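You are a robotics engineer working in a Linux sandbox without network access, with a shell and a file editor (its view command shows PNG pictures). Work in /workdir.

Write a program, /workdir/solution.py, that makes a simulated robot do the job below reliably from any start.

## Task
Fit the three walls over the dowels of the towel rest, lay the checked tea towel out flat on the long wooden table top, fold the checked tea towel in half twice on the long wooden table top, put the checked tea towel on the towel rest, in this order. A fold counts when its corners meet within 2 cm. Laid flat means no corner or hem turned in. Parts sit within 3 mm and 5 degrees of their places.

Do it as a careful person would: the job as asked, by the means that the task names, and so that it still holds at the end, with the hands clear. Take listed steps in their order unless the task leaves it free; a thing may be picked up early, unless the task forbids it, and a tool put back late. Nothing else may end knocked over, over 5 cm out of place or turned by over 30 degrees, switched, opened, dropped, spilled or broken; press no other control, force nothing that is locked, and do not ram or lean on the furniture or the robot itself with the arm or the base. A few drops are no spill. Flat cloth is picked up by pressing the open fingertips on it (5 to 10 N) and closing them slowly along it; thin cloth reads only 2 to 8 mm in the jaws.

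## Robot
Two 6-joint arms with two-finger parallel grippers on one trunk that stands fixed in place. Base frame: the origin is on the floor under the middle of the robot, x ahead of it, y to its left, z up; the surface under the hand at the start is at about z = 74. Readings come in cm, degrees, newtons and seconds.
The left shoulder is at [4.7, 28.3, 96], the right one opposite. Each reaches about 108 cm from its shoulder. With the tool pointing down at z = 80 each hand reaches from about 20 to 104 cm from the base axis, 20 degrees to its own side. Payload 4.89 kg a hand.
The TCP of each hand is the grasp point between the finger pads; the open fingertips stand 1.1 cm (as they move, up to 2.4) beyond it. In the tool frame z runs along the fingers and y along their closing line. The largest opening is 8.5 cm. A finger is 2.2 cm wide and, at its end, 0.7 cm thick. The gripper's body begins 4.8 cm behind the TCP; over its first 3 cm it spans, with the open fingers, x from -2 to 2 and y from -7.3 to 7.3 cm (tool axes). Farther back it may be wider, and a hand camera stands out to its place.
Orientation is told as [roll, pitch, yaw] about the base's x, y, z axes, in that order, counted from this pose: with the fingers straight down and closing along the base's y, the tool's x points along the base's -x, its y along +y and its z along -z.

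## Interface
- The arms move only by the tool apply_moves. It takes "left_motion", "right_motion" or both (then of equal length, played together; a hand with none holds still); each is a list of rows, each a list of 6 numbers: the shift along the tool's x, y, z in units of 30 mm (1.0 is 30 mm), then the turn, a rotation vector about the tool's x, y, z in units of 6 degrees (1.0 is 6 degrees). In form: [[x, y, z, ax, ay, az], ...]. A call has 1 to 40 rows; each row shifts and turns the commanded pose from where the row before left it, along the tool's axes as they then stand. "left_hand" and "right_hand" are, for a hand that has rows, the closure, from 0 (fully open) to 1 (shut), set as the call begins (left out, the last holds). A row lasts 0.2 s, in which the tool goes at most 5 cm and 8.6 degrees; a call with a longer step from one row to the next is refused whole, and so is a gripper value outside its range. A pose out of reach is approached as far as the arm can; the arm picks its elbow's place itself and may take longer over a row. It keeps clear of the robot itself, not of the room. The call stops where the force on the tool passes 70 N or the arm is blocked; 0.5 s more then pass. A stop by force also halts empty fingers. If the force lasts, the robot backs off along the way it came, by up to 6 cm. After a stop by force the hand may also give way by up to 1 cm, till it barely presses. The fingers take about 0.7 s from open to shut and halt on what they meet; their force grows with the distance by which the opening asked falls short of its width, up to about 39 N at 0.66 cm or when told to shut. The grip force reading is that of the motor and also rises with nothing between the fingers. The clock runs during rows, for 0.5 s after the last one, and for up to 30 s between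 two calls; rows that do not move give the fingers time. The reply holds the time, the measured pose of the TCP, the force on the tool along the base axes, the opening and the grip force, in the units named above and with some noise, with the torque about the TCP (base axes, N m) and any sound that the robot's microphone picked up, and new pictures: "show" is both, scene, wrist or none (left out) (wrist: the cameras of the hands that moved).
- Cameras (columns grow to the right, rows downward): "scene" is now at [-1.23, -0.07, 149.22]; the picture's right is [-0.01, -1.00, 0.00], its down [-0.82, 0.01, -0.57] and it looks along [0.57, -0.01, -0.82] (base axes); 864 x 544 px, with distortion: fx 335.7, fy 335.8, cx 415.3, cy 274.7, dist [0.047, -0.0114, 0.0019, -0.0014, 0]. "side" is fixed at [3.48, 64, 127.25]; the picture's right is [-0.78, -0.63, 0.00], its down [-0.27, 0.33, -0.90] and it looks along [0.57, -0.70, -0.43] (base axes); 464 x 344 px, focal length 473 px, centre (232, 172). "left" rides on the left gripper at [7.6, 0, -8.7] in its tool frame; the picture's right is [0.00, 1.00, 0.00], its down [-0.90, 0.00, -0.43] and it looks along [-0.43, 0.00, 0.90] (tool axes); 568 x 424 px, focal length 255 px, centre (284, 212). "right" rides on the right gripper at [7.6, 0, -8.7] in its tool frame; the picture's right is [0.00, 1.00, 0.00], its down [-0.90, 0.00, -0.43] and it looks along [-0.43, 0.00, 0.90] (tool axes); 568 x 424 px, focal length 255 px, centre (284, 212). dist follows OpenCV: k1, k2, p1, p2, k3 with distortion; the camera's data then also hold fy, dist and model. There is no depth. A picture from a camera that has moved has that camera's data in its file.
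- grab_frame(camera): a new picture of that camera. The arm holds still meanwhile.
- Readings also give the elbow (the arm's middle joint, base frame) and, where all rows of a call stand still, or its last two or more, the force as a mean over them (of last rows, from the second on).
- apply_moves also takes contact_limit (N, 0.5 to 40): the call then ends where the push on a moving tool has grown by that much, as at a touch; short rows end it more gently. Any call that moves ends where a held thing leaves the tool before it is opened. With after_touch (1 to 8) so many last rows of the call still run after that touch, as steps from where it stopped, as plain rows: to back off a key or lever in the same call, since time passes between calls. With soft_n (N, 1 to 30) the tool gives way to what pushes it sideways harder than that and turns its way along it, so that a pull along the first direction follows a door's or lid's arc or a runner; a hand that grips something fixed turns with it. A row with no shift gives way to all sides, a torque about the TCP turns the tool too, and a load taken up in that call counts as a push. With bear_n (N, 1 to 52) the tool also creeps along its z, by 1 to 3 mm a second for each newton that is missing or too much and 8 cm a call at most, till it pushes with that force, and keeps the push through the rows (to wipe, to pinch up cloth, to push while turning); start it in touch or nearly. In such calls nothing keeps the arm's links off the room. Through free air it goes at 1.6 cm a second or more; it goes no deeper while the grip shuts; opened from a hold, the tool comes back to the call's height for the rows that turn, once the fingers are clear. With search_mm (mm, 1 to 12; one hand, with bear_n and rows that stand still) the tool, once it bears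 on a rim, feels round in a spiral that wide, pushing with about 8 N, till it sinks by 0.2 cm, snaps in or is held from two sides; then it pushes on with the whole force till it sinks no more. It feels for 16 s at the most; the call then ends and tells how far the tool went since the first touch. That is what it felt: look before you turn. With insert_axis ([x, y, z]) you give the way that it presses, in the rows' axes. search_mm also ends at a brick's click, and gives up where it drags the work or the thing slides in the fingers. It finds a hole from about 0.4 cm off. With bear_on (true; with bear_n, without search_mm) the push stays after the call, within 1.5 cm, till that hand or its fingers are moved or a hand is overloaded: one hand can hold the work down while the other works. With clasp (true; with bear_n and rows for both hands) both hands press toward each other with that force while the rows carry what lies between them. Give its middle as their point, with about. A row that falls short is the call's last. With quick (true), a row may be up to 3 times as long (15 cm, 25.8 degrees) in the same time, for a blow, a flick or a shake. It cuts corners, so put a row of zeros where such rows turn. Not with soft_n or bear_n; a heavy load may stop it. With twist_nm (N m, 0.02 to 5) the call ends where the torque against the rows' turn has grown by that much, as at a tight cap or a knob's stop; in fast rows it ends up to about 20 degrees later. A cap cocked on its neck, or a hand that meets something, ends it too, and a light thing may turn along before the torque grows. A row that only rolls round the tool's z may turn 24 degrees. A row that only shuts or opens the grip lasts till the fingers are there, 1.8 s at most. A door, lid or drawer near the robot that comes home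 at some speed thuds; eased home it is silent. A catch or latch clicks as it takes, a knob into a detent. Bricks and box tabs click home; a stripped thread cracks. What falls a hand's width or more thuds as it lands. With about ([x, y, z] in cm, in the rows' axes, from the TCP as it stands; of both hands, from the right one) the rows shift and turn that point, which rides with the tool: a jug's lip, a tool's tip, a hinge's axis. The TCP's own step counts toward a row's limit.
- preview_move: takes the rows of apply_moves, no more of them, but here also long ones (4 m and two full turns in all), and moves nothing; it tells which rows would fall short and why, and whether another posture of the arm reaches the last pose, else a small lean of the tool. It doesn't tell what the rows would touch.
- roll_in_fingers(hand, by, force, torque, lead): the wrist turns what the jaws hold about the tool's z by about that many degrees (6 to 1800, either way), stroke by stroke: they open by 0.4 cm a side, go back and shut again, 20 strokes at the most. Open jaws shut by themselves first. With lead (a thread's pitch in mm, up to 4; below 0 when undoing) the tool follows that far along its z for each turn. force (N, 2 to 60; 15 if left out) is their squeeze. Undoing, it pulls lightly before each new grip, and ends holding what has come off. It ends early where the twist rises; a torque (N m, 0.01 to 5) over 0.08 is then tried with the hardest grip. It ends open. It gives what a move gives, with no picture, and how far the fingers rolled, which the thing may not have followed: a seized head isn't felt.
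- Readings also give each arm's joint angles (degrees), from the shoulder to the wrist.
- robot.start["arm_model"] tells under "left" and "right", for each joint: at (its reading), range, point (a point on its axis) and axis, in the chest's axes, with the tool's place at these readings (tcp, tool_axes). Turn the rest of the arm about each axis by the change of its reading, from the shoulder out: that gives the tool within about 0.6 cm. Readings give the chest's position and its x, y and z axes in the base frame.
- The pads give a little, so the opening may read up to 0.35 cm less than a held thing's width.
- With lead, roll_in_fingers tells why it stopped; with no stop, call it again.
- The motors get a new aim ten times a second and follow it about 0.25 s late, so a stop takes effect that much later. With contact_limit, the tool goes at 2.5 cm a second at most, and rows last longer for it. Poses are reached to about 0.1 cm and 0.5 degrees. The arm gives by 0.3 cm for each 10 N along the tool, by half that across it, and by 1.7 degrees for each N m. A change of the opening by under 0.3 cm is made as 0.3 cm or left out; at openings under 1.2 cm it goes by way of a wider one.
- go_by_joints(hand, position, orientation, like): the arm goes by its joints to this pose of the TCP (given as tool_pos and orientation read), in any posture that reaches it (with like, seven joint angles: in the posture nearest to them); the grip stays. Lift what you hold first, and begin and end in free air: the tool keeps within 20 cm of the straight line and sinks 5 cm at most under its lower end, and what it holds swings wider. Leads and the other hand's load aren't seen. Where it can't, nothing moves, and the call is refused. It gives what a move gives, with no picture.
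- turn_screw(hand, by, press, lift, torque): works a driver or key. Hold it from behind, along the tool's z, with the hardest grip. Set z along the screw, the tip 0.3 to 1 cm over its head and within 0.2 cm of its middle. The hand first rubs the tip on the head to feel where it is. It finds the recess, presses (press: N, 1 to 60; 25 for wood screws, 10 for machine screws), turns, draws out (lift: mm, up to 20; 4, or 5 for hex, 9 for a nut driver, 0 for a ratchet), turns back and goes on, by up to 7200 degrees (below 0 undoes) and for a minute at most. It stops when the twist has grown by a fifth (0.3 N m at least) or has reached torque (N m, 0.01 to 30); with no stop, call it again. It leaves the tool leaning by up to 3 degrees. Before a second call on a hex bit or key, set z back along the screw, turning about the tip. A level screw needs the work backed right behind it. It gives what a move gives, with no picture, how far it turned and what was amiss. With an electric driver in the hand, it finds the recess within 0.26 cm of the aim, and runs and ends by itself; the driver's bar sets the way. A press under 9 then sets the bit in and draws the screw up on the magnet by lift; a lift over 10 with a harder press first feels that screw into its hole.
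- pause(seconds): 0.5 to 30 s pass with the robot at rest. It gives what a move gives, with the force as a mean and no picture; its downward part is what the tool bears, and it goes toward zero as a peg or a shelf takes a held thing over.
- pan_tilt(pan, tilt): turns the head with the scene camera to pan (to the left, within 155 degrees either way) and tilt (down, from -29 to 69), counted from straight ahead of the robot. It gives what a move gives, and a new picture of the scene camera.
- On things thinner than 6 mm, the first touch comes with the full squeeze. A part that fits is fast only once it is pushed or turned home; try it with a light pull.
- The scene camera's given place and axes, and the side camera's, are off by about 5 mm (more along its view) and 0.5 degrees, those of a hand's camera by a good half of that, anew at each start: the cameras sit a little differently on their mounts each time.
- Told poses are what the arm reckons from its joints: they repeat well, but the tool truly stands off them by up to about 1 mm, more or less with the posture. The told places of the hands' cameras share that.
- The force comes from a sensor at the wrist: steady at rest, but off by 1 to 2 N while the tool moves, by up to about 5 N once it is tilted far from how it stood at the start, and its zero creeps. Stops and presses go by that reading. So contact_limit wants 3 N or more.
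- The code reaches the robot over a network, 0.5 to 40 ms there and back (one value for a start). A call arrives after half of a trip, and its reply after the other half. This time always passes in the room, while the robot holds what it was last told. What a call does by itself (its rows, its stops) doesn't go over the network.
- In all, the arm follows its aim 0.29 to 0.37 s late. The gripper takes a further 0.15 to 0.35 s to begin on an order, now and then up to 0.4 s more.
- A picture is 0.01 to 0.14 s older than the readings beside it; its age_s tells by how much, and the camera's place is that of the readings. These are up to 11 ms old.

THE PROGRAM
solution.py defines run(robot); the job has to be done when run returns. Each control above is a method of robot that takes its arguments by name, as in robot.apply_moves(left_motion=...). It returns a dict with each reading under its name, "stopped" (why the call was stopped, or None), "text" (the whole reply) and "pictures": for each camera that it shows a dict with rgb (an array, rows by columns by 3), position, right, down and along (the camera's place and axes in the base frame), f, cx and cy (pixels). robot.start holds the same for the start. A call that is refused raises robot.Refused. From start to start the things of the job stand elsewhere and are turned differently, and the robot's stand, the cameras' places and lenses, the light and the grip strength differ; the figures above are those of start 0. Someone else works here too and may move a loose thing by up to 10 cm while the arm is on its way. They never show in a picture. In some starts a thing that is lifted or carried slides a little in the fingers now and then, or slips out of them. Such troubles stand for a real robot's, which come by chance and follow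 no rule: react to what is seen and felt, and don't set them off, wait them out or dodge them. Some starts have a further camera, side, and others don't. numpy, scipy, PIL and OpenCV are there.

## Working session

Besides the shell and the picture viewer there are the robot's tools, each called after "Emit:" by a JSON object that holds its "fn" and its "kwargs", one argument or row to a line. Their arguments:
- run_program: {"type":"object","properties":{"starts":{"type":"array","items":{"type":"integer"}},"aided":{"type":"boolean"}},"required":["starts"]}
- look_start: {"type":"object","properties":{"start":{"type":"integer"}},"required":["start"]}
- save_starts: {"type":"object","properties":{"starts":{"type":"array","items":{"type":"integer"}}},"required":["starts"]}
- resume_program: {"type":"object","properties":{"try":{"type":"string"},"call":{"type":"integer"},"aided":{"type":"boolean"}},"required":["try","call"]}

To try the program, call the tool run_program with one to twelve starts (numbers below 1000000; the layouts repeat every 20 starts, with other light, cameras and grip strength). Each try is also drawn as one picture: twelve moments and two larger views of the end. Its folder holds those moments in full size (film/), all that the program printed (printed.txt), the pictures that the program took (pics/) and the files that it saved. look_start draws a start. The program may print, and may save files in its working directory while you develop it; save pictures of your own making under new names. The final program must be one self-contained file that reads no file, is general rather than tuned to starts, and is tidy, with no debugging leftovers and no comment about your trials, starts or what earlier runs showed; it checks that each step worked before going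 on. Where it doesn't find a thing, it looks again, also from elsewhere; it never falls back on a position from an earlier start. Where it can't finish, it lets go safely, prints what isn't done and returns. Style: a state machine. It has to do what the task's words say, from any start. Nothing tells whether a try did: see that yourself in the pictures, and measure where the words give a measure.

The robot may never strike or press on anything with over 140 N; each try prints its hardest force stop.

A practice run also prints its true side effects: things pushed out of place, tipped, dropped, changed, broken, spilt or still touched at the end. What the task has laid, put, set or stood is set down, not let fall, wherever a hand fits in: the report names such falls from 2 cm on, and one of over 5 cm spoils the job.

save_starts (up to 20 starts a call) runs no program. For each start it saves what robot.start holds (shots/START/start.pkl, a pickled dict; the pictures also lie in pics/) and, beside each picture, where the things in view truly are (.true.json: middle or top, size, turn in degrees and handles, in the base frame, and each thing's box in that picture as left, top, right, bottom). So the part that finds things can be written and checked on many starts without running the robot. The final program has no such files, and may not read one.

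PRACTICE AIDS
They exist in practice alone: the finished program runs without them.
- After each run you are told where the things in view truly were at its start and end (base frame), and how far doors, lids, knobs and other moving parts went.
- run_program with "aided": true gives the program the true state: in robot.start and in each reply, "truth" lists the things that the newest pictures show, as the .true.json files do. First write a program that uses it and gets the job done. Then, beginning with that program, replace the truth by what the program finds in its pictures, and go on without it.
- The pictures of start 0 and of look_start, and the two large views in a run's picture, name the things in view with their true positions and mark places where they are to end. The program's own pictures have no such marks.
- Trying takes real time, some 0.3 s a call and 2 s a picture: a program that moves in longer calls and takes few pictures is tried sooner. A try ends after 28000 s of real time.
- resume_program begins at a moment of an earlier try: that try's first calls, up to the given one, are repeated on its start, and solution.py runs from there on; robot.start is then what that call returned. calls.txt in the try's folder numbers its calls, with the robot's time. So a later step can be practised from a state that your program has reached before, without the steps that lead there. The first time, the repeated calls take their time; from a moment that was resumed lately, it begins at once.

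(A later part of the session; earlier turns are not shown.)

```bash
cd /workdir && cat dev/build.py dev/j1.py dev/y3.py dev/ylib.py dev/xlib.py dev/devtools.py; python3 dev/seq.py 053
```

```text
import sys,re
parts=['core','wallvis','walls','clothvis','cloth']
main=sys.argv[1]
src=''.join(open(f'/workdir/dev/{p}.py').read() for p in parts)
if main=='final':
    src+=open('/workdir/dev/job.py').read()
    src=''.join(l for l in src.splitlines(True) if not l.rstrip().endswith('# DEV'))
else:
    src+=open('/workdir/dev/job.py').read() if main.startswith('j') else ''
    src+='\n\n'+open('/workdir/dev/devtools.py').read()+open('/workdir/dev/xlib.py').read()+(open('/workdir/dev/ylib.py').read() if main.startswith('y') else '')+open(f'/workdir/dev/{main}.py').read()+'\n'+'\n'.join(sys.argv[2:])+'\n'
compile(src,'solution.py','exec')
open('/workdir/solution.py','w').write(src)
TIME_LIMIT = 1000
FIXL = np.array([0.01, -0.31, 0.13, 0.04, -0.29, -0.22])
FIXR = np.array([0.02, -0.1, 0.08, 0.11, 0.28, -0.1])
ORDER["o"] = (1, 0, 3, 2)
def run(robot):
    rig, f = setup140(robot); f.last_seen = np.array([52., 12.])
    try:
        s = see(f)
        note("PUT"); f.put_on_rest(s); s = see(f); stack("end", rig, "right")
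    except Setback as e:
        note("SETBACK", e)
def setup140(robot):
    patch_start(robot)
    rig = Rig(robot); f = Folder(rig, np.array([59.63, -20.45, -84.64]), 27.9)
    rig.fix["left"] = FIXL; rig.fix["right"] = FIXR
    f.last_seen = np.array([52., 20.])
    return rig, f
def see(f):
    s = Sheet(f.survey()); note("sheet", s.size, "dent", float(s.dent), "skew", float(s.skew())); return s
def touch(rig, hand, point, level, yaw=-90):
    tip = pose_at(point, level + 1.3, yaw)
    rig.glide({hand: [raised(tip, 1.5), tip]}, 12.0, **jaws([hand], 0))
    rig.hold([hand], 8, bear_n=5.0)
    rig.hold([hand], 2)
    z, F = rig.tip(hand)[2], rig.force(hand)[2]
    rig.move({hand: raised(rig.pose(hand), 2.5)}, 10.0)
    return round(float(z - level + 0.03 * F), 3), round(float(F), 1)
def probes(rig, f, sheet, spots, level=TABLE):
    c = sheet.corners[2]
    rig.travel({"left": pose_at(c, level + 8, -90)}, **jaws(["left"], 0))
    note("probes", [(s, touch(rig, "left", placed([*c, sheet.frame[2]], s), level, sheet.frame[2] - 90)) for s in spots])
def twophase(self, grip, outward, ridge):
    if ridge is not MIDDLE_RIDGE:
        return self.pinch({"right": grip}, 4.5, steps=2)
    rig, H = self.rig, ["right"]
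    edge = shifted(grip, (ridge.pinch_at[0] + PH[0]) * outward)
    rig.glide({"right": raised(edge, 0.8)}, 14.0, **jaws(H, 4.5))
    self.press(H, PRESS)
    rig.hold(H, bear_n=PRESS, **jaws(H, 3.0))
    rig.hold(H, bear_n=PRESS, **jaws(H, 1.4))
    shot("hump", rig)
    rig.move({"right": raised(rig.pose("right"), 0.6)}, 5.0, **jaws(H, 2.6))
    rig.move({"right": shifted(rig.pose("right"), -PH[1] * outward)}, 5.0)
    shot("moved", rig)
    rig.hold(H, **jaws(H, 0))
    rig.move({"right": raised(rig.pose("right"), 2)}, 8.0, **jaws(H, 0))
    note("   pinched", rig.opening("right"), rig.now["right_grasp_force"])
    shot("lifted", rig)
    return rig.opening("right") < EMPTY
def shot(tag, rig, cam="right"):
    im = rig.robot.grab_frame(camera=cam)["pictures"][cam]["rgb"][130:424, 134:434, ::-1].copy()
    _N["n"] += 1
    cv2.putText(im, "%d %s" % (_N["n"], tag), (3, 16), 0, 0.55, (0, 0, 0), 3); cv2.putText(im, "%d %s" % (_N["n"], tag), (3, 16), 0, 0.55, (255, 255, 255), 1)
    cv2.imwrite("sk_%03d_%s.png" % (_N["n"], tag), im)
PH = [0.7, 1.7]
FIXL = np.array([0.01, -0.31, 0.13, 0.04, -0.29, -0.22])
FIXR = np.array([0.02, -0.1, 0.08, 0.11, 0.28, -0.1])
def setup(robot, rest=(59.5, -20.5, -85.0), edge=29.1):
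    patch_start(robot)
    rig = Rig(robot); f = Folder(rig, np.array(rest), edge)
    return rig, f
ORDER = {'o': (0, 1, 2, 3)}
def stack(tag, rig, camera="scene", order=None):
    """corner offsets against their mean, top layer first"""
    if "truth" not in rig.robot.start: return
    t = truth_of(rig, camera=camera) or truth_of(rig, camera="left") or truth_of(rig, camera="right")
    if t is None: note(tag, "no truth"); return
    K = np.array(t["own_corners"])[list(order or ORDER["o"])]
    gap = max(np.linalg.norm(a - b) for a in K for b in K)
    note("%-10s" % tag, "mean", K.mean(0).round(1), "dx", (K[:, 0] - K[:, 0].mean()).round(1), "dy", (K[:, 1] - K[:, 1].mean()).round(1), "z", K[:, 2], "MAX %.1f" % gap, "top", t.get("top_z"), "w %.2f %.2f" % (rig.opening("left"), rig.opening("right")))
    return K
def profile(rig, point, tag="prof"):
    rig.travel({"left": pose_at(np.array(point[:2]) + [0, 3], point[2] + 3.0, -90, lean_toward([0, -1], 42))}, **jaws(["left"], 8.5))
    v = rig.look("left"); _N["n"] += 1
    cv2.imwrite("sk_%03d_%s.png" % (_N["n"], tag), cv2.resize(v.rgb[::-1, ::-1, ::-1][90:290, 134:434], None, fx=2, fy=2, interpolation=cv2.INTER_CUBIC))
import time as _time, pickle as _pickle
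np.set_printoptions(precision=2, suppress=True, linewidth=220)
_LOG = open("log.txt", "w")
_T0 = _time.time()
_STATE = {"calls": 0, "t": 0.0}
def note(*a):
    print("[%4.0f|%5.1f]" % (_time.time() - _T0, _STATE["t"]), *[("%.2f" % x if isinstance(x, float) else x) for x in a], file=_LOG); _LOG.flush()
_TR = open("trace.txt", "w")
def trace(rig, control, arguments):
    n = rig.now; _STATE["t"] = n["time"]
    hs = [h for h in HANDS if h + "_motion" in arguments]
    o = {k: v for k, v in arguments.items() if not k.endswith("motion")}
    print("%.1f" % n["time"], control, [len(arguments[h + "_motion"]) for h in hs], o, *["%s %s F%s w%.2f g%.0f" % (h[0], rig.pose(h), rig.force(h), rig.opening(h), n[h + "_grasp_force"]) for h in hs], n["stopped"] or "", n.get("sound", ""), file=_TR); _TR.flush()
    extra = [l for l in n["text"].split("\n") if not l.startswith(("time", "left", "right", "chest", "head"))]
    if extra: print("     ", extra, file=_TR)
def truth_of(rig, name="checked tea towel", camera="scene", key=None):
    r = rig.robot.grab_frame(camera=camera)
    t = [t for t in r.get("truth", []) if t["name"] == name and (key is None or key in t)]
    return t[0] if t else None
def corners_of(rig, tag, camera="scene"):
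    t = truth_of(rig, camera=camera)
    if t is None and camera == "scene":
        t = truth_of(rig, camera="left")
    if t is None:
        note(tag, "no truth"); return None
    note(tag, t["own_corners"], t["lies_open"], t.get("top_z"))
    return np.array(t["own_corners"])

def patch_start(robot):
    if "left_tool_pos" not in robot.start:
        robot.start.update({k: v for k, v in robot.pause(seconds=0.5).items() if k not in robot.start})
    if "arm_model" not in robot.start:
        robot.start["arm_model"] = {"left": {"point": [[6, 42, 0]]}, "right": {"point": [[6, -42, 0]]}}

_N = {"n": 0}
def report(tag, rig, camera="scene"):
    """truth of the towel, from a fresh picture"""
    if "truth" not in rig.robot.start: return None
    t = truth_of(rig, camera=camera)
    if t is None: note(tag, "no truth"); return None
    return tell(tag, t)
def tell(tag, t):
    K = np.array(t["own_corners"])
    note(tag, t["own_corners"], t["lies_open"], t.get("top_z"), "gaps", [round(float(np.linalg.norm(K[i] - K[j])), 1) for i, j in ((0, 1), (3, 2), (0, 3), (1, 2), (0, 2), (1, 3))])
    return K
_look = Rig.look
def _look2(self, camera, rows=None):
    r = self.robot.grab_frame(camera=camera)
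    self.truth = r.get("truth", [])
    return View(r["pictures"][camera], self.fix[camera], rows)
Rig.look = _look2
def sketch(tag, outline, rig, tips=()):
    plan = outline.plan
    im = np.clip(plan.rgb, 0, 255).astype(np.uint8)[..., ::-1].copy()
    k = 3 if tag == "close" else 1
    im = cv2.resize(im, None, fx=k, fy=k, interpolation=cv2.INTER_LINEAR)
    P = lambda p: tuple(int(round(v)) for v in (plan.cell(p[:2]) + 0.5) * k - 0.5)
    c, _ = cv2.findContours(cv2.resize(outline.mask.astype(np.uint8), None, fx=k, fy=k, interpolation=0), 0, 1)
    cv2.drawContours(im, c, -1, (0, 200, 0), 1)
    t = [t for t in getattr(rig, "truth", []) if t["name"] == "checked tea towel"]
    if t:
        for p in t[0]["own_corners"]: cv2.circle(im, P(np.array(p)), 3, (255, 0, 0), -1)
        if tag == "survey": tell("   seen", t[0])
    for p, d in tips: cv2.arrowedLine(im, P(p), P(p[:2] + 4 * heading(d)), (0, 255, 255), 1)
    if tag == "survey": im = im[65:-65, 65:-65]
    im = np.ascontiguousarray(np.rot90(im[::-1]))
    _N["n"] += 1
    cv2.putText(im, "%d %s %.0f" % (_N["n"], tag, _STATE["t"]), (3, 16), 0, 0.55, (0, 0, 0), 3); cv2.putText(im, "%d %s %.0f" % (_N["n"], tag, _STATE["t"]), (3, 16), 0, 0.55, (255, 255, 255), 1)
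    cv2.imwrite("sk_%03d_%s.png" % (_N["n"], tag), im)
def keep(tag, joiner, view, close, wall, upright, standing):
    _N["n"] += 1
    truth = [t for t in getattr(joiner.rig, "truth", []) if "wall" in t["name"]]
    note("stray", wall.kind, wall.frame, "upright", [w.frame for w in upright], [(t["name"][0], t["centre"], t["yaw"], t["tilt"]) for t in truth])
    _pickle.dump(dict(view=view.picture, earlier=joiner.in_order[1].picture, close=close.picture, fix=joiner.rig.fix["right"], rest=joiner.frame, edge=joiner.edge, fitted=joiner.fitted, kind=wall.kind, standing=[(w.kind, w.holes) for w in standing], truth=truth), open("stray_%03d.pkl" % _N["n"], "wb"))
    im = close.rgb[..., ::-1].copy()
    for w, c in [(wall, (0, 255, 0))] + [(u, (255, 0, 0)) for u in upright]:
        q = close.project(np.c_[w.spine()[[0, -1]], [TABLE + 2.6] * 2]).astype(int); cv2.line(im, tuple(q[0]), tuple(q[1]), c, 1)
    cv2.imwrite("sk_%03d_stray.png" % _N["n"], im)
def oops(e):
    if not isinstance(e, Setback):
        import traceback; note(traceback.format_exc())

def snap(tag, rig, hands):
    """the hanging cloth as the head sees it, drawn on its own plane"""
    if not SNAP: return
    r = rig.robot.grab_frame(camera="scene"); v = View(r["pictures"]["scene"])
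    c = np.mean([rig.tip(h) for h in hands], axis=0)
    H = 38 if len(hands) == 2 else 60
    y, z = np.meshgrid(c[1] + np.arange(28, -28, -0.15), c[2] + np.arange(4, 4 - H, -0.15))
    px = v.project(np.dstack([np.full_like(y, c[0]), y, z])).astype(np.float32)
    im = cv2.remap(v.rgb, px[..., 0], px[..., 1], cv2.INTER_CUBIC)[..., ::-1].copy()
    t = [t for t in r.get("truth", []) if t["name"] == "checked tea towel"]
    if t:
        K = np.array(t[0]["own_corners"]); note("   snap", tag, (K - c[:3]).round(1).tolist())
        for q in v.project(K):
            d = np.linalg.norm(px - q, axis=-1); i, j = np.unravel_index(d.argmin(), d.shape); cv2.circle(im, (int(j), int(i)), 3, (255, 0, 0), -1)
    _N["n"] += 1
    cv2.putText(im, "%d %s %.0f" % (_N["n"], tag, _STATE["t"]), (3, 16), 0, 0.55, (0, 0, 0), 3); cv2.putText(im, "%d %s %.0f" % (_N["n"], tag, _STATE["t"]), (3, 16), 0, 0.55, (255, 255, 255), 1)
    cv2.imwrite("sk_%03d_snap%d.png" % (_N["n"], len(hands)), im)
SNAP = True
VARIANT = [(30, 11, 4.6)]
PROFILE = [False]
def sideview(tag, rig):
    if not PROFILE[0]: return
    ims = [rig.robot.grab_frame(camera=h)["pictures"][h]["rgb"][60:330, 134:434, ::-1] for h in HANDS]
    im = np.vstack(ims).copy()
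    _N["n"] += 1
    cv2.putText(im, "%d %s %.0f" % (_N["n"], tag, _STATE["t"]), (3, 16), 0, 0.55, (0, 0, 0), 3); cv2.putText(im, "%d %s %.0f" % (_N["n"], tag, _STATE["t"]), (3, 16), 0, 0.55, (255, 255, 255), 1)
    cv2.imwrite("sk_%03d_prof.png" % _N["n"], im)
== 053_start161
 223 fit_wall 0.23 80.9 [19.29 18.24] d6.49 a279  [0013] n16.0 s5.56
 258 draw_out 0.30 80.1 [16.36 34.14] d7.29 a371 0.27
 333 double_ov 0.58 75.7 [21.52 47.42] d10.98 a714 0.21,0.33
 396 open_out 0.97 75.5 [28.68 43.63] d1.46 a1223 0.21,0.0,0.24 [3333] n27.3 s0.32
 430 pull_diag 0.97 75.1 [28.66 44.34] d1.23 a1240  [3333] n28.7 s2.44
 466 pull_hems 0.98 74.5 [29.03 44.33] d0.91 a1263  [3333] n28.7 s1.97
 487 square_up 0.99 74.7 [28.89 44.53] d0.86 a1263  [3333] n28.6 s-0.96
 506 square_up 1.00 74.7 [29.09 44.44] d0.64 a1277  [3333] n28.9 s-0.22
 543 fold_acro 0.50 75.6 [29.9  22.02] d0.63 a643 0.24,0.27
   ! 589.1 fold_along the left hand's move ended early: out of reach
 599 put_towel 0.27 75.7 [15.17 22.06] d0.88 a320 
 637 undo_fold 0.28 78.9 [11.92 39.1 ] d6.16 a318 0.24
 722 double_ov 0.58 76.4 [22.31 48.69] d12.20 a692 0.27,0.15,0.21
 783 open_out 0.86 76.3 [27.19 42.66] d3.37 a1052 0.24,0.0,0.93 [3002] n25.7 s6.46
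 833 lay_again 0.82 76.4 [25.14 44.27] d2.72 a1044 0.24,0.27 [0233] n21.4 s2.58
 886 lay_again 0.89 75.4 [25.65 44.64] d2.37 a1124 0.24,0.27 [3133] n24.0 s2.19
 925 pull_diag 0.97 75.1 [28.7  44.28] d1.96 a1240  [3133] n27.5 s2.97
 959 pull_hems 0.99 74.6 [29.11 44.36] d1.78 a1267  [3133] n27.6 s2.35
 1005 lay_again 0.89 75.4 [25.86 44.64] d2.05 a1126 0.24,0.24
== 053_start167
 167 fit_wall 0.25 80.9 [18.72 21.42] d7.05 a305  [3302] n9.4 s3.54
 207 draw_out 0.32 79.6 [18.65 30.22] d10.93 a395 0.2
 279 double_ov 0.90 76.1 [27.98 43.46] d2.81 a1141 0.2,0.32 [3133] n22.8 s0.03
 309 pull_diag 0.99 75.4 [28.63 44.32] d1.42 a1239  [3333] n27.5 s2.48
 341 pull_hems 1.00 74.7 [29.23 44.26] d0.72 a1273  [3333] n28.7 s1.36
 360 square_up 1.00 74.7 [29.17 44.55] d0.63 a1279  [3333] n28.8 s-0.72
 396 fold_acro 0.51 75.4 [29.69 22.22] d0.66 a641 0.28,0.28
 452 fold_alon 0.27 75.8 [15.37 22.17] d0.70 a327 0.48,0.48
 507 even_up 0.27 75.7 [15.26 22.17] d0.67 a326 0.56,0.48
 556 put_on_re 0.27 76.8 [15.43 22.55] d0.80 a335 0.4,0.40
== 053_start170
   ! 121.9 fit_wall the right hand's move ended early: stopped in row 5 (right hand): the held thing 
   ! 146.4 fit_wall the right hand's move ended early: stopped in row 3 (right hand): the held thing 
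 291 fit_wall 0.23 80.6 [19.01 19.17] d5.22 a288  [0302] n11.6 s4.40
 327 draw_out 0.29 80.9 [18.09 27.95] d9.39 a358 0.4
 403 double_ov 0.36 77.6 [13.48 42.04] d4.98 a420 0.28,0.32 [0230] n10.0 s-3.73
 437 draw_out 0.38 80.0 [18.12 33.15] d8.71 a458 0.44
 512 double_ov 0.55 77.6 [18.99 41.82] d5.09 a669 0.32,0.32 [0313] n11.0 s-1.84
 550 draw_out 0.39 79.5 [17.95 35.11] d6.85 a488 0.4
 629 double_ov 0.58 76.7 [22.72 48.71] d11.85 a712 0.28,0.28
 679 open_out 0.93 75.6 [28.59 43.04] d1.60 a1192 0.24,0.2 [1323] n26.7 s0.01
 715 pull_diag 0.92 75.0 [28.4  43.99] d1.82 a1201  [1333] n27.9 s2.36
 750 pull_hems 0.97 75.0 [28.75 44.28] d1.36 a1245  [1333] n27.9 s0.60
 803 lay_again 0.84 75.9 [25.22 44.44] d2.23 a1068 0.28,0.24 [1330] n23.0 s-0.35
 855 lay_again 0.77 75.2 [22.26 44.46] d1.20 a968 0.28,0.24 [1333] n20.4 s-0.22
 890 pull_diag 0.96 75.1 [28.36 44.6 ] d1.55 a1222  [3333] n28.4 s2.98
 926 pull_hems 0.99 75.1 [29.08 44.27] d1.15 a1262  [3333] n28.5 s1.32
 947 square_up 1.00 75.1 [29.34 44.37] d0.67 a1283  [3333] n28.8 s-0.82
 985 fold_acro 0.52 75.5 [29.69 22.22] d0.64 a646 0.28,0.28
== 053_start172
 179 fit_wall 0.26 81.1 [21.21 19.8 ] d7.04 a320  [0312] n12.3 s7.60
 216 draw_out 0.33 80.5 [18.08 28.94] d7.53 a400 0.32
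 291 double_ov 0.35 77.8 [12.81 43.88] d5.44 a399 0.24,0.41 [0032] n11.5 s0.40
 331 draw_out 0.33 80.9 [15.43 38.91] d5.36 a397 0.41
 405 double_ov 0.39 77.8 [13.99 42.92] d3.93 a479 0.32,0.27 [3013] n11.2 s1.52
 441 draw_out 0.33 80.7 [17.57 31.8 ] d4.45 a416 0.43
 518 double_ov 0.66 77.4 [25.69 43.68] d13.73 a821 0.19,0.35
 577 open_out 0.92 76.2 [28.59 42.84] d3.30 a1164 0.0,0.24,0.27 [3323] n25.2 s-3.10
 611 pull_diag 0.96 74.9 [28.66 44.32] d1.22 a1236  [3333] n28.5 s1.78
 642 pull_hems 0.99 74.9 [29.09 44.24] d1.14 a1261  [3333] n28.6 s1.31
 660 square_up 1.00 75.0 [29.26 44.28] d0.72 a1276  [3333] n28.9 s-0.61
 697 fold_acro 0.52 75.5 [29.9  22.22] d0.65 a648 0.24,0.27
 755 fold_alon 0.26 75.5 [15.15 22.42] d0.77 a324 0.41,0.49
 809 even_up 0.27 76.0 [15.04 22.26] d0.70 a323 0.35,0.35
 861 put_on_re 0.27 77.1 [15.34 22.67] d0.74 a335 0.35,0.35
== 053_start174
   ! 89.8 fit_wall the wall did not go down over its dowels
 205 fit_wall 0.22 81.0 [22.63 16.92] d6.80 a277  [3001] n18.4 s-0.65
 243 draw_out 0.27 79.7 [14.14 31.98] d5.88 a313 0.48
 324 double_ov 0.59 75.8 [22.48 47.08] d11.04 a702 0.24,0.28
 390 open_out 0.93 76.2 [29.16 43.11] d3.14 a1174 0.24,0.04,0.28 [3032] n27.9 s3.52
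 440 lay_again 0.80 77.4 [24.85 43.34] d3.81 a1009 0.24,0.24 [3033] n22.8 s4.60
 490 lay_again 0.66 76.4 [20.2  44.85] d3.20 a823 0.36,0.4 [3133] n17.1 s3.73
   ! 507.2 pull_diagonals the towel is not where it was seen
 515 put_towel 0.77 76.8 [23.51 45.68] d4.03 a968  [3130] n19.5 s-6.13
 565 lay_again 0.89 75.3 [25.78 44.42] d1.47 a1123 0.28,0.28 [3133] n23.7 s0.57
   ! 580.8 pull_diagonals the towel is not where it was seen
 589 put_towel 0.92 75.3 [27.88 43.84] d2.52 a1162  [3133] n26.2 s-3.62
 618 pull_diag 0.95 75.0 [28.47 44.34] d1.81 a1222  [3133] n27.2 s3.52
 650 pull_diag 0.97 74.8 [28.56 44.32] d1.83 a1227  [3133] n27.4 s3.44
 700 lay_again 0.81 76.0 [24.33 44.5 ] d1.88 a1037 0.28,0.24 [3130] n21.6 s2.09
 742 draw_out 0.48 77.1 [15.93 48.42] d8.20 a560 0.32
 817 double_ov 0.56 75.9 [21.37 46.87] d11.21 a678 0.36,0.32
 869 open_out 0.96 75.5 [28.81 43.16] d2.36 a1212 0.24,0.2 [3132] n26.4 s2.06
 904 pull_diag 0.96 74.9 [28.46 44.21] d1.92 a1224  [3133] n27.9 s3.72
 936 pull_hems 1.00 74.6 [29.25 44.24] d1.97 a1270  [3133] n27.6 s2.47
 984 lay_again 0.81 77.3 [24.46 44.44] d1.89 a1045 0.24,0.32 [3133] n21.6 s2.29
   ! 1005.9 pull_diagonals the towel is not where it was seen
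== 053_start179
   ! 149.2 fit_wall the right hand's move ended early: stopped in row 3 (right hand): the held thing 
   ! 172.4 fit_wall the right hand's move ended early: stopped in row 3 (right hand): the held thing 
 233 fit_wall 0.27 81.6 [20.35 19.87] d5.94 a314  [0102] n9.8 s2.97
 269 draw_out 0.30 78.0 [19.2 28.7] d11.73 a359 0.2
 345 double_ov 0.40 77.5 [16.65 42.65] d6.04 a488 0.32,0.41 [3330] n12.0 s-1.49
 381 draw_out 0.31 79.7 [13.12 40.82] d7.39 a375 0.36
 452 double_ov 0.58 76.3 [21.97 47.86] d11.57 a705 0.32,0.27
 500 open_out 0.93 76.3 [29.09 42.24] d5.30 a1163 0.27,0.44 [1323] n26.9 s-5.81
 533 pull_diag 0.88 75.8 [28.84 41.06] d4.32 a1118  [1333] n28.5 s-2.42
 565 pull_hems 0.93 75.8 [28.79 43.42] d4.62 a1198  [0333] n27.3 s-2.90
 614 lay_again 0.83 76.4 [25.09 44.28] d1.81 a1058 0.27,0.32 [1333] n22.1 s-1.67
 646 pull_diag 0.85 76.3 [27.15 43.24] d3.28 a1092  [3330] n24.1 s2.36
 695 lay_again 0.81 77.6 [24.74 44.49] d2.04 a1055 0.27,0.27 [3333] n24.2 s0.27
 727 pull_diag 0.93 76.3 [28.51 43.9 ] d2.35 a1193  [3333] n28.3 s3.58
 757 pull_hems 0.97 76.1 [28.85 44.22] d0.99 a1250  [3333] n28.2 s1.68
 774 square_up 1.00 76.1 [29.15 44.33] d0.82 a1273  [3333] n28.4 s-1.02
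 791 square_up 1.00 76.1 [29.37 44.51] d0.68 a1288  [3333] n28.5 s0.12
 829 fold_acro 0.52 75.3 [29.81 22.23] d0.63 a649 0.32,0.32
 889 fold_alon 0.29 75.7 [15.15 22.22] d0.76 a324 0.48,0.68
 940 even_up 0.27 75.7 [15.13 22.28] d0.67 a325 0.44,0.48
 991 put_on_re 0.27 76.8 [15.42 22.54] d0.74 a336 0.41,0.44
```

```bash
cd /workdir && cat dev/ears.py | head -40; python3 - <<'E'
import glob,re,numpy as np,ast
for d in sorted(glob.glob('runs/04[2-7]_start*')+glob.glob('runs/053_start*')):
    try: L=open(d+'/log.txt').read().splitlines()
    except: continue
    for l in L:
        m=re.match(r'\[ *(\d+)\| *([\d.]+)\]\s+seen (\[\[.*\]\]) ([\d.]+)',l)
        if not m: continue
        rt,t,K,op=int(m[1]),float(m[2]),np.array(ast.literal_eval(m[3])),float(m[4])
        if op<0.85 or rt>1300: continue
        D=lambda i,j:np.linalg.norm(K[i,:2]-K[j,:2])
        print(d[5:],rt,t,op,'z',(K[:,2]-74).round(1),'d02 %.1f d13 %.1f'%(D(0,2),D(1,3)),'edges %.1f %.1f %.1f %.1f'%(D(0,1),D(1,2),D(2,3),D(3,0)))
E
```

```text
import sys,re,glob,numpy as np,ast
np.set_printoptions(precision=1,suppress=True,linewidth=200)
for d in sorted(sum([glob.glob(f'/workdir/runs/{r}_*') for r in sys.argv[1].split(',')],[])):
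    try: L=open(d+'/log.txt').read().split('\n')
    except: continue
    last=None; K2=None; out=None
    for i,l in enumerate(L):
        if 'STATE' in l and 'survey' not in l and 'check' not in l:
            last=l.split('STATE')[1].strip()
            if last in('draw_out','fold_across','undo_folds') and out: print(out,'=>',last); out=None
        if 'stretched' in l and last=='double_over': span=float(l.split()[l.split().index('stretched')+1])
        if 'flap' in l and 'SETBACK' not in l: flap=float(l.split('flap')[1].split()[0])
        m=re.search(r'seen (\[\[.*\]\]) ([\d.]+) ([\d.]+)',l)
        if m:
            K=np.array(ast.literal_eval(m.group(1)))
            if last=='double_over':
                a,b=K[:,1].argmin(),K[:,1].argmax(); free=[k for k in range(4) if k not in(a,b)]
                base='%s span %.0f held R%d L%d free '%(d.split('/')[-1].replace('start',''),span,a,b)+' '.join('k%d(out %.0f z%.1f)'%(k,K[k,0]-K[[a,b],0].mean(),K[k,2]-74) for k in free)
                if abs(a-b)!=2: print(base,'NOT DIAGONAL')
            elif last=='open_out':
                c=K.mean(0); o=sorted(range(4),key=lambda k:(K[k,0]>c[0],K[k,1]))
                st=[x for x in L[i:i+5] if 'corners' in x]
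                out=base+' flap %+.0f -> %s open %s %s'%(flap,' '.join('k%d:%.1f'%(k,K[k,2]-74) for k in o),m.group(2),st[0].split('corners')[1][:13] if st else '')
            elif out and last=='lay_again': out+=' L'
    if out: print(out)
042_start42 822 349.8 0.93 z [0.1 0.1 1.8 0.1] d02 52.7 d13 50.7 edges 44.4 27.6 42.8 28.1
042_start42 895 380.9 0.98 z [0.3 0.1 0.8 0.1] d02 53.6 d13 52.6 edges 44.6 29.1 43.8 29.6
042_start46 1150 414.2 0.9 z [0.1 0.3 0.6 0.1] d02 52.2 d13 46.5 edges 42.8 21.5 42.4 29.1
042_start59 1189 456.0 0.86 z [1.2 0.1 0.1 0.3] d02 50.4 d13 50.7 edges 40.7 25.8 44.7 28.5
043_start61 947 454.2 0.95 z [0.1 0.1 1.  0.4] d02 52.5 d13 49.3 edges 43.0 27.7 41.7 28.8
043_start61 1023 491.2 1.0 z [0.1 0.1 0.7 0.1] d02 53.7 d13 51.0 edges 43.2 28.0 44.2 29.5
043_start61 1120 527.6 1.0 z [0.1 0.1 0.5 0.1] d02 53.8 d13 51.1 edges 43.1 28.1 44.5 29.6
043_start61 1139 541.0 1.0 z [0.1 0.1 0.5 0.1] d02 53.8 d13 51.1 edges 43.1 28.1 44.5 29.6
043_start61 1230 580.6 1.0 z [0.1 0.1 0.4 0.1] d02 53.7 d13 50.7 edges 43.0 27.9 44.3 29.4
043_start64 819 352.7 0.91 z [0.5 0.1 0.2 0.3] d02 52.4 d13 50.0 edges 44.6 29.1 40.5 28.0
043_start64 834 365.9 0.91 z [0.5 0.1 0.2 0.3] d02 52.4 d13 50.0 edges 44.6 29.1 40.5 28.0
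043_start64 850 379.1 0.91 z [0.5 0.1 0.2 0.3] d02 52.4 d13 50.0 edges 44.6 29.1 40.5 28.0
043_start64 864 392.4 0.91 z [0.5 0.1 0.2 0.3] d02 52.4 d13 50.0 edges 44.6 29.1 40.5 28.0
043_start64 881 405.4 0.91 z [0.5 0.1 0.2 0.3] d02 52.4 d13 50.0 edges 44.6 29.1 40.5 28.0
043_start64 897 418.6 0.91 z [0.5 0.1 0.2 0.3] d02 52.4 d13 50.0 edges 44.6 29.1 40.5 28.0
043_start78 996 533.4 0.9 z [2.  0.9 0.1 1.3] d02 50.5 d13 48.8 edges 38.3 29.0 43.8 27.2
043_start78 1014 546.8 0.9 z [2.  0.9 0.1 1.3] d02 50.5 d13 48.8 edges 38.3 29.0 43.8 27.2
043_start78 1031 560.8 0.9 z [2.  0.9 0.1 1.3] d02 50.5 d13 48.8 edges 38.3 29.0 43.8 27.2
043_start78 1054 574.8 0.9 z [2.  0.9 0.1 1.3] d02 50.5 d13 48.8 edges 38.3 29.0 43.8 27.2
043_start78 1075 588.0 0.9 z [2.  0.9 0.1 1.3] d02 50.5 d13 48.8 edges 38.3 29.0 43.8 27.2
043_start78 1096 601.4 0.9 z [2.  0.9 0.1 1.3] d02 50.5 d13 48.8 edges 38.3 29.0 43.8 27.2
044_start81 948 417.4 0.89 z [0.1 0.3 1.  0.6] d02 50.5 d13 49.2 edges 44.5 24.7 42.4 24.3
044_start81 1068 464.8 0.95 z [0.1 0.1 0.4 0.1] d02 52.7 d13 50.4 edges 44.7 28.3 43.4 25.4
044_start81 1170 512.6 0.92 z [0.1 0.1 0.1 0.1] d02 51.5 d13 49.2 edges 44.3 22.7 44.4 25.1
044_start83 1179 455.6 0.91 z [1.6 0.2 0.1 2.9] d02 51.9 d13 49.0 edges 44.2 26.6 41.4 27.1
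044_start83 1284 491.7 0.95 z [ 1.5  0.2 -0.3  2.9] d02 52.3 d13 49.8 edges 44.0 28.5 41.5 27.4
044_start86 1043 391.2 0.91 z [0.1 0.1 0.1 1.3] d02 51.3 d13 45.2 edges 43.0 27.7 36.3 28.0
044_start86 1074 414.6 0.91 z [0.1 0.1 0.1 1.1] d02 51.6 d13 45.9 edges 43.0 28.0 37.1 28.2
044_start86 1204 462.5 0.93 z [0.1 0.1 0.1 1.3] d02 51.7 d13 48.3 edges 41.5 27.0 43.8 25.4
044_start90 961 417.9 0.94 z [0.1 0.5 0.1 0.2] d02 50.0 d13 51.5 edges 40.9 29.1 44.6 25.6
044_start90 1108 475.4 0.98 z [0.1 0.7 0.1 0.1] d02 52.3 d13 52.4 edges 44.3 28.0 43.5 28.9
044_start90 1165 510.5 1.0 z [0.1 0.6 0.1 0.1] d02 53.4 d13 53.3 edges 44.5 29.4 44.4 29.5
044_start98 786 321.7 0.94 z [0.1 0.8 1.3 0.1] d02 52.4 d13 51.4 edges 44.7 28.4 42.9 27.4
044_start98 843 352.3 0.99 z [0.1 0.5 0.4 1. ] d02 53.2 d13 52.0 edges 44.5 29.6 43.3 28.5
044_start98 907 384.8 0.99 z [0.1 0.5 0.3 0.9] d02 53.2 d13 51.7 edges 44.6 29.6 42.9 28.4
044_start98 1069 441.5 0.99 z [0.1 0.1 0.2 1. ] d02 52.1 d13 52.0 edges 43.8 28.0 44.5 27.2
044_start98 1170 488.0 1.0 z [0.1 0.1 0.1 0.3] d02 53.1 d13 52.1 edges 44.8 29.2 43.8 27.5
045_start105 1165 353.4 0.93 z [0.5 0.1 1.1 0.1] d02 52.2 d13 49.2 edges 44.0 22.3 43.9 28.8
045_start107 1117 362.5 0.89 z [1.8 0.1 0.5 0.1] d02 51.8 d13 48.3 edges 40.5 24.9 44.6 28.3
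045_start107 1286 416.0 0.89 z [0.6 0.1 0.1 0.1] d02 52.9 d13 47.4 edges 42.7 27.7 44.0 23.2
045_start111 676 240.5 0.85 z [0.1 0.1 1.9 0.1] d02 47.6 d13 47.9 edges 44.0 22.5 37.1 28.9
045_start111 1135 366.4 0.87 z [0.1 0.1 1.3 0.1] d02 47.8 d13 50.0 edges 44.7 27.0 38.9 24.2
045_start112 640 227.3 0.86 z [0.2 1.  0.1 0.1] d02 51.7 d13 39.9 edges 40.3 29.2 38.6 20.1
046_start114 892 338.0 0.85 z [0.4 0.1 0.4 0.2] d02 52.2 d13 47.4 edges 43.5 23.9 41.6 28.2
046_start119 869 336.4 0.91 z [0.1 0.1 0.3 0.1] d02 50.5 d13 45.3 edges 42.3 28.3 40.9 20.2
046_start119 1174 402.1 0.86 z [0.1 0.2 0.1 2.1] d02 49.9 d13 50.2 edges 44.5 23.0 43.9 24.1
046_start119 1256 431.4 0.92 z [0.2 0.1 0.1 0.5] d02 51.1 d13 51.5 edges 44.5 25.2 43.4 27.7
046_start125 894 345.0 0.93 z [0.1 0.1 0.4 0.1] d02 52.8 d13 48.3 edges 42.6 24.5 43.5 29.0
046_start128 828 318.8 0.94 z [0.1 0.1 1.9 0.1] d02 51.4 d13 52.1 edges 44.5 28.1 42.0 28.8
046_start128 888 347.5 1.0 z [0.1 0.1 0.3 0.1] d02 53.6 d13 53.2 edges 44.4 29.6 44.5 29.5
046_start131 1140 472.9 0.86 z [0.1 0.5 0.1 0.1] d02 51.2 d13 43.8 edges 38.6 28.7 41.5 23.1
047_start140 983 357.4 0.97 z [0.1 0.1 1.7 0.2] d02 51.8 d13 52.1 edges 44.5 28.5 42.2 28.7
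047_start140 1071 392.5 0.9 z [0.1 0.1 0.4 0.3] d02 54.1 d13 49.3 edges 41.8 29.2 43.9 28.7
047_start140 1154 429.8 0.99 z [0.1 0.1 0.4 0.2] d02 53.7 d13 52.3 edges 44.5 29.6 43.5 29.4
047_start140 1229 463.9 0.99 z [0.1 0.1 0.4 0.2] d02 53.8 d13 52.4 edges 44.5 29.5 44.0 29.3
047_start146 953 344.7 0.94 z [0.1 0.1 1.9 0.1] d02 50.6 d13 49.2 edges 42.2 25.1 42.6 27.5
047_start146 1219 427.9 0.86 z [0.1 0.1 0.1 0.1] d02 51.9 d13 48.5 edges 41.3 25.0 43.7 28.8
047_start153 953 338.3 0.9 z [0.1 1.3 0.3 0.6] d02 51.6 d13 45.1 edges 42.3 27.1 40.8 23.1
047_start153 1210 422.6 0.91 z [0.1 1.1 0.1 2.6] d02 49.2 d13 50.4 edges 42.0 28.7 41.5 25.6
047_start156 1069 395.9 0.95 z [0.1 0.1 1.2 0.2] d02 52.1 d13 50.6 edges 44.3 29.1 41.6 27.3
047_start156 1109 415.9 0.97 z [0.1 0.1 0.7 0.1] d02 52.5 d13 51.9 edges 43.7 28.7 43.8 28.2
047_start156 1179 447.1 0.91 z [0.1 0.1 0.2 0.2] d02 53.8 d13 48.9 edges 41.0 29.3 44.0 28.7
047_start156 1253 478.3 0.97 z [0.1 0.1 0.2 0.1] d02 53.7 d13 51.4 edges 44.0 29.3 43.3 29.2
053_start161 978 396.6 0.97 z [0.2 0.1 0.8 0.1] d02 52.4 d13 52.2 edges 44.4 29.1 43.2 28.1
053_start161 1040 430.6 0.97 z [0.3 0.1 0.6 0.1] d02 54.3 d13 52.0 edges 44.4 29.4 44.2 29.3
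053_start161 1113 466.3 0.98 z [0.5 0.1 0.5 0.1] d02 53.9 d13 52.1 edges 44.2 29.4 44.0 29.5
053_start161 1151 487.2 0.99 z [0.7 0.1 0.6 0.1] d02 52.4 d13 53.9 edges 44.1 29.3 44.4 29.6
053_start161 1186 506.0 1.0 z [0.6 0.1 0.6 0.1] d02 53.1 d13 53.6 edges 44.3 29.4 44.5 29.6
053_start167 671 279.7 0.9 z [0.9 0.1 0.1 0.1] d02 49.1 d13 49.1 edges 41.6 25.8 44.7 21.2
053_start167 724 309.5 0.99 z [0.1 0.1 0.2 0.1] d02 54.2 d13 50.4 edges 42.6 28.5 44.6 29.3
053_start167 793 341.6 1.0 z [0.1 0.1 0.1 0.1] d02 53.9 d13 52.5 edges 44.3 29.5 44.2 29.6
053_start167 828 360.2 1.0 z [0.1 0.1 0.4 0.1] d02 52.9 d13 53.7 edges 44.2 29.4 44.5 29.7
053_start174 994 390.8 0.93 z [0.1 0.1 1.4 0.1] d02 52.0 d13 46.5 edges 41.1 25.8 41.3 28.7
```

```bash
cd /workdir && grep -n -i "fix\|rest\|edge" runs/043_start61/log.txt | head; grep -n "4[5-9][0-9]\.[0-9]\]\|5[0-4][0-9]\.[0-9]\]" runs/043_start61/log.txt | cut -c1-220; awk '$0 ~ /49[01]\./' runs/043_start61/calls.txt | cut -c1-200; head -3 runs/043_start61/calls.txt | cut -c1-200; echo; grep -n -i "fix\|rest\|edge" runs/044_start98/log.txt | head; grep -n "3[2-9][0-9]\.[0-9]\]" runs/044_start98/log.txt | cut -c1-220;  awk '$0 ~ /35[12]\./' runs/044_start98/calls.txt | cut -c1-200; ls runs/043_start61 | tr '\n' ' '
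```

```text
1:[   0|  0.0] STATE locate_rest
4:[  50| 35.8] STATE locate_rest
7:[  85| 61.3] STATE locate_rest
28:[ 209|147.2] STATE locate_rest
49:[ 331|230.6] STATE locate_rest
91:[ 947|454.2]    seen [[34.7, 1.8, 74.1], [34.9, 44.8, 74.1], [62.6, 46.3, 75.0], [63.4, 4.6, 74.4]] 0.95 75.80 gaps [43.0, 41.7, 28.8, 27.8, 52.5, 49.3]
92:[ 947|454.2] sheet [28.92 43.72] dent 1.83 [47.69 24.78  1.13] area 1212.88
93:[ 947|454.2] STATE check_laid
94:[ 947|454.2] STATE smooth
95:[ 974|467.1]    smoothed 2.91 [-0.4 -1.6  3.4] [-1.6  4.2  5.2]
96:[ 978|469.2]    then [[35.4, 2.3, 74.1], [35.9, 44.9, 74.1], [63.4, 48.1, 74.7], [65.0, 3.7, 74.1]] 1.00 74.70 gaps [42.6, 44.4, 29.6, 27.7, 53.7, 50.4]
97:[1009|482.4]    smoothed 1.80 [ 1.1 -2.9  3. ] [1.  3.7 2.9]
98:[1014|484.5]    then [[34.5, 2.3, 74.1], [34.4, 45.5, 74.1], [62.3, 48.2, 74.7], [64.0, 4.0, 74.1]] 1.00 74.70 gaps [43.2, 44.2, 29.5, 28.0, 53.7, 51.0]
99:[1014|484.5] STATE survey
100:[1023|491.2]    seen [[34.5, 2.3, 74.1], [34.4, 45.5, 74.1], [62.3, 48.2, 74.7], [64.0, 4.0, 74.1]] 1.00 74.70 gaps [43.2, 44.2, 29.5, 28.0, 53.7, 51.0]
101:[1023|491.2] sheet [29.32 44.39] dent 1.55 [48.19 25.4   2.17] area 1282.16
102:[1023|491.2] STATE check_laid
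103:[1023|491.2] STATE smooth
104:[1054|502.4]    smoothed 0.67 [-2.1 -3.   5.1] [-1.6  4.2  5.8]
105:[1061|504.5]    then [[35.6, 2.6, 74.1], [35.7, 45.4, 74.1], [63.7, 48.2, 74.5], [65.2, 3.6, 74.1]] 1.00 74.50 gaps [42.8, 44.6, 29.6, 28.1, 53.6, 51.2]
106:[1103|519.0]    smoothed 1.23 [ 1.1 -3.1  4.9] [1.3 3.4 3.8]
107:[1110|521.0]    then [[34.3, 2.7, 74.1], [34.3, 45.8, 74.1], [62.3, 48.6, 74.5], [63.9, 4.1, 74.1]] 1.00 74.50 gaps [43.1, 44.5, 29.6, 28.1, 53.8, 51.1]
108:[1110|521.0] STATE survey
109:[1120|527.6]    seen [[34.3, 2.7, 74.1], [34.3, 45.8, 74.1], [62.3, 48.6, 74.5], [63.9, 4.1, 74.1]] 1.00 74.50 gaps [43.1, 44.5, 29.6, 28.1, 53.8, 51.1]
110:[1120|527.6] sheet [29.36 44.51] dent 1.64 [48.12 25.8   2.16] area 1286.16
111:[1120|527.6] STATE check_laid
112:[1120|527.6] STATE lay_again
113:[1120|527.6]    side 1 trailing -1 [1, 2]
114:[1125|531.7] SETBACK lay_again operands could not be broadcast together with shapes (6,) (2,) 
115:[1125|531.7] Traceback (most recent call last):
135:[1125|531.7] STATE put_towel_down
136:[1133|537.3] STATE survey
137:[1139|541.0]    seen [[34.3, 2.7, 74.1], [34.3, 45.8, 74.1], [62.3, 48.6, 74.5], [63.9, 4.1, 74.1]] 1.00 74.50 gaps [43.1, 44.5, 29.6, 28.1, 53.8, 51.1]
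138:[1139|541.0] sheet [29.35 44.47] dent 1.58 [48.11 25.78  2.13] area 1285.16
139:[1139|541.0] STATE check_laid
140:[1139|541.0] STATE smooth
305 491.2 s apply_moves
306 491.3 s grab_frame
1 3.1 s apply_moves
2 3.1 s grab_frame
3 5.4 s apply_moves

1:[   0|  0.0] STATE locate_rest
4:[  55| 35.4] STATE locate_rest
7:[  87| 61.0] STATE locate_rest
61:[ 786|321.7]    seen [[48.4, 3.6, 74.1], [45.5, 48.2, 74.8], [73.9, 49.4, 75.3], [75.6, 6.5, 74.1]] 0.94 76.00 gaps [44.7, 43.0, 27.4, 28.4, 52.4, 51.4]
62:[ 786|321.7] sheet [28.61 43.57] dent 1.87 [60.44 26.57  2.51] area 1193.36
63:[ 786|321.7] STATE check_laid
64:[ 786|321.7] STATE smooth
65:[ 806|331.6]    smoothed 1.48 [-1.6 -2.4  4.6] [-1.7  2.1  3.6]
66:[ 833|343.6]    smoothed 0.60 [ 2.6 -4.2  5.2] [0.5 3.6 3.9]
67:[ 836|345.6] STATE survey
68:[ 843|352.3]    seen [[48.1, 3.7, 74.1], [44.6, 48.1, 74.5], [74.1, 50.1, 74.4], [76.4, 6.9, 75.0]] 0.99 75.80 gaps [44.5, 43.3, 28.5, 29.6, 53.2, 52.0]
69:[ 843|352.3] sheet [29.09 44.35] dent 2.34 [60.78 26.97  3.54] area 1253.76
70:[ 843|352.3] STATE check_laid
71:[ 843|352.3] STATE smooth
72:[ 863|362.4]    smoothed 0.72 [-1.3 -3.7  5.4] [-2.1  3.4  4.5]
73:[ 894|376.1]    smoothed 1.05 [ 1.8 -2.3  2.5] [1.  2.3 3.1]
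74:[ 899|378.1] STATE survey
75:[ 907|384.8]    seen [[48.2, 3.3, 74.1], [44.7, 47.8, 74.5], [74.2, 49.7, 74.3], [76.4, 6.9, 74.9]] 0.99 75.90 gaps [44.6, 42.9, 28.4, 29.6, 53.2, 51.7]
76:[ 907|384.8] sheet [29.2 44.4] dent 2.36 [60.96 26.58  3.63] area 1262.76
77:[ 907|384.8] STATE check_laid
78:[ 907|384.8] STATE lay_again
79:[ 907|384.8]    side -1 trailing -1 [[2, 2], [1, 2]]
205 352.3 s apply_moves
206 352.4 s grab_frame
calls.txt film film.png log.txt pics printed.txt sk_001_survey.png sk_002_close.png sk_003_snap1.png sk_004_snap1.png sk_005_survey.png sk_006_close.png sk_007_snap1.png sk_008_snap1.png sk_009_tail.png sk_010_close.png sk_011_snap2.png sk_012_snap2.png sk_013_survey.png sk_014_close.png sk_015_close.png sk_016_close.png sk_017_snap2.png sk_018_snap2.png sk_019_snap2.png sk_020_survey.png sk_021_close.png sk_022_close.png sk_023_close.png sk_024_close.png sk_025_survey.png sk_026_close.png sk_027_close.png sk_028_close.png sk_029_close.png sk_030_survey.png sk_031_close.png sk_032_survey.png sk_033_close.png sk_034_close.png sk_035_close.png sk_036_close.png sk_037_survey.png sk_038_close.png sk_039_close.png sk_040_close.png sk_041_close.png sk_042_survey.png sk_043_close.png sk_044_survey.png sk_045_close.png sk_046_close.png sk_047_close.png sk_048_close.png sk_049_survey.png sk_050_close.png sk_051_close.png sk_052_close.png sk_053_close.png sk_054_survey.png sk_055_close.png sk_056_survey.png sk_057_close.png sk_058_close.png sk_059_close.png sk_060_close.png sk_061_survey.png sk_062_close.png sk_063_close.png sk_064_close.png sk_065_close.png sk_066_survey.png sk_067_close.png sk_068_survey.png sk_069_close.png sk_070_close.png sk_071_close.png sk_072_close.png sk_073_survey.png sk_074_unmoved.png sk_075_unmoved.png solution.py trace.txt 
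```

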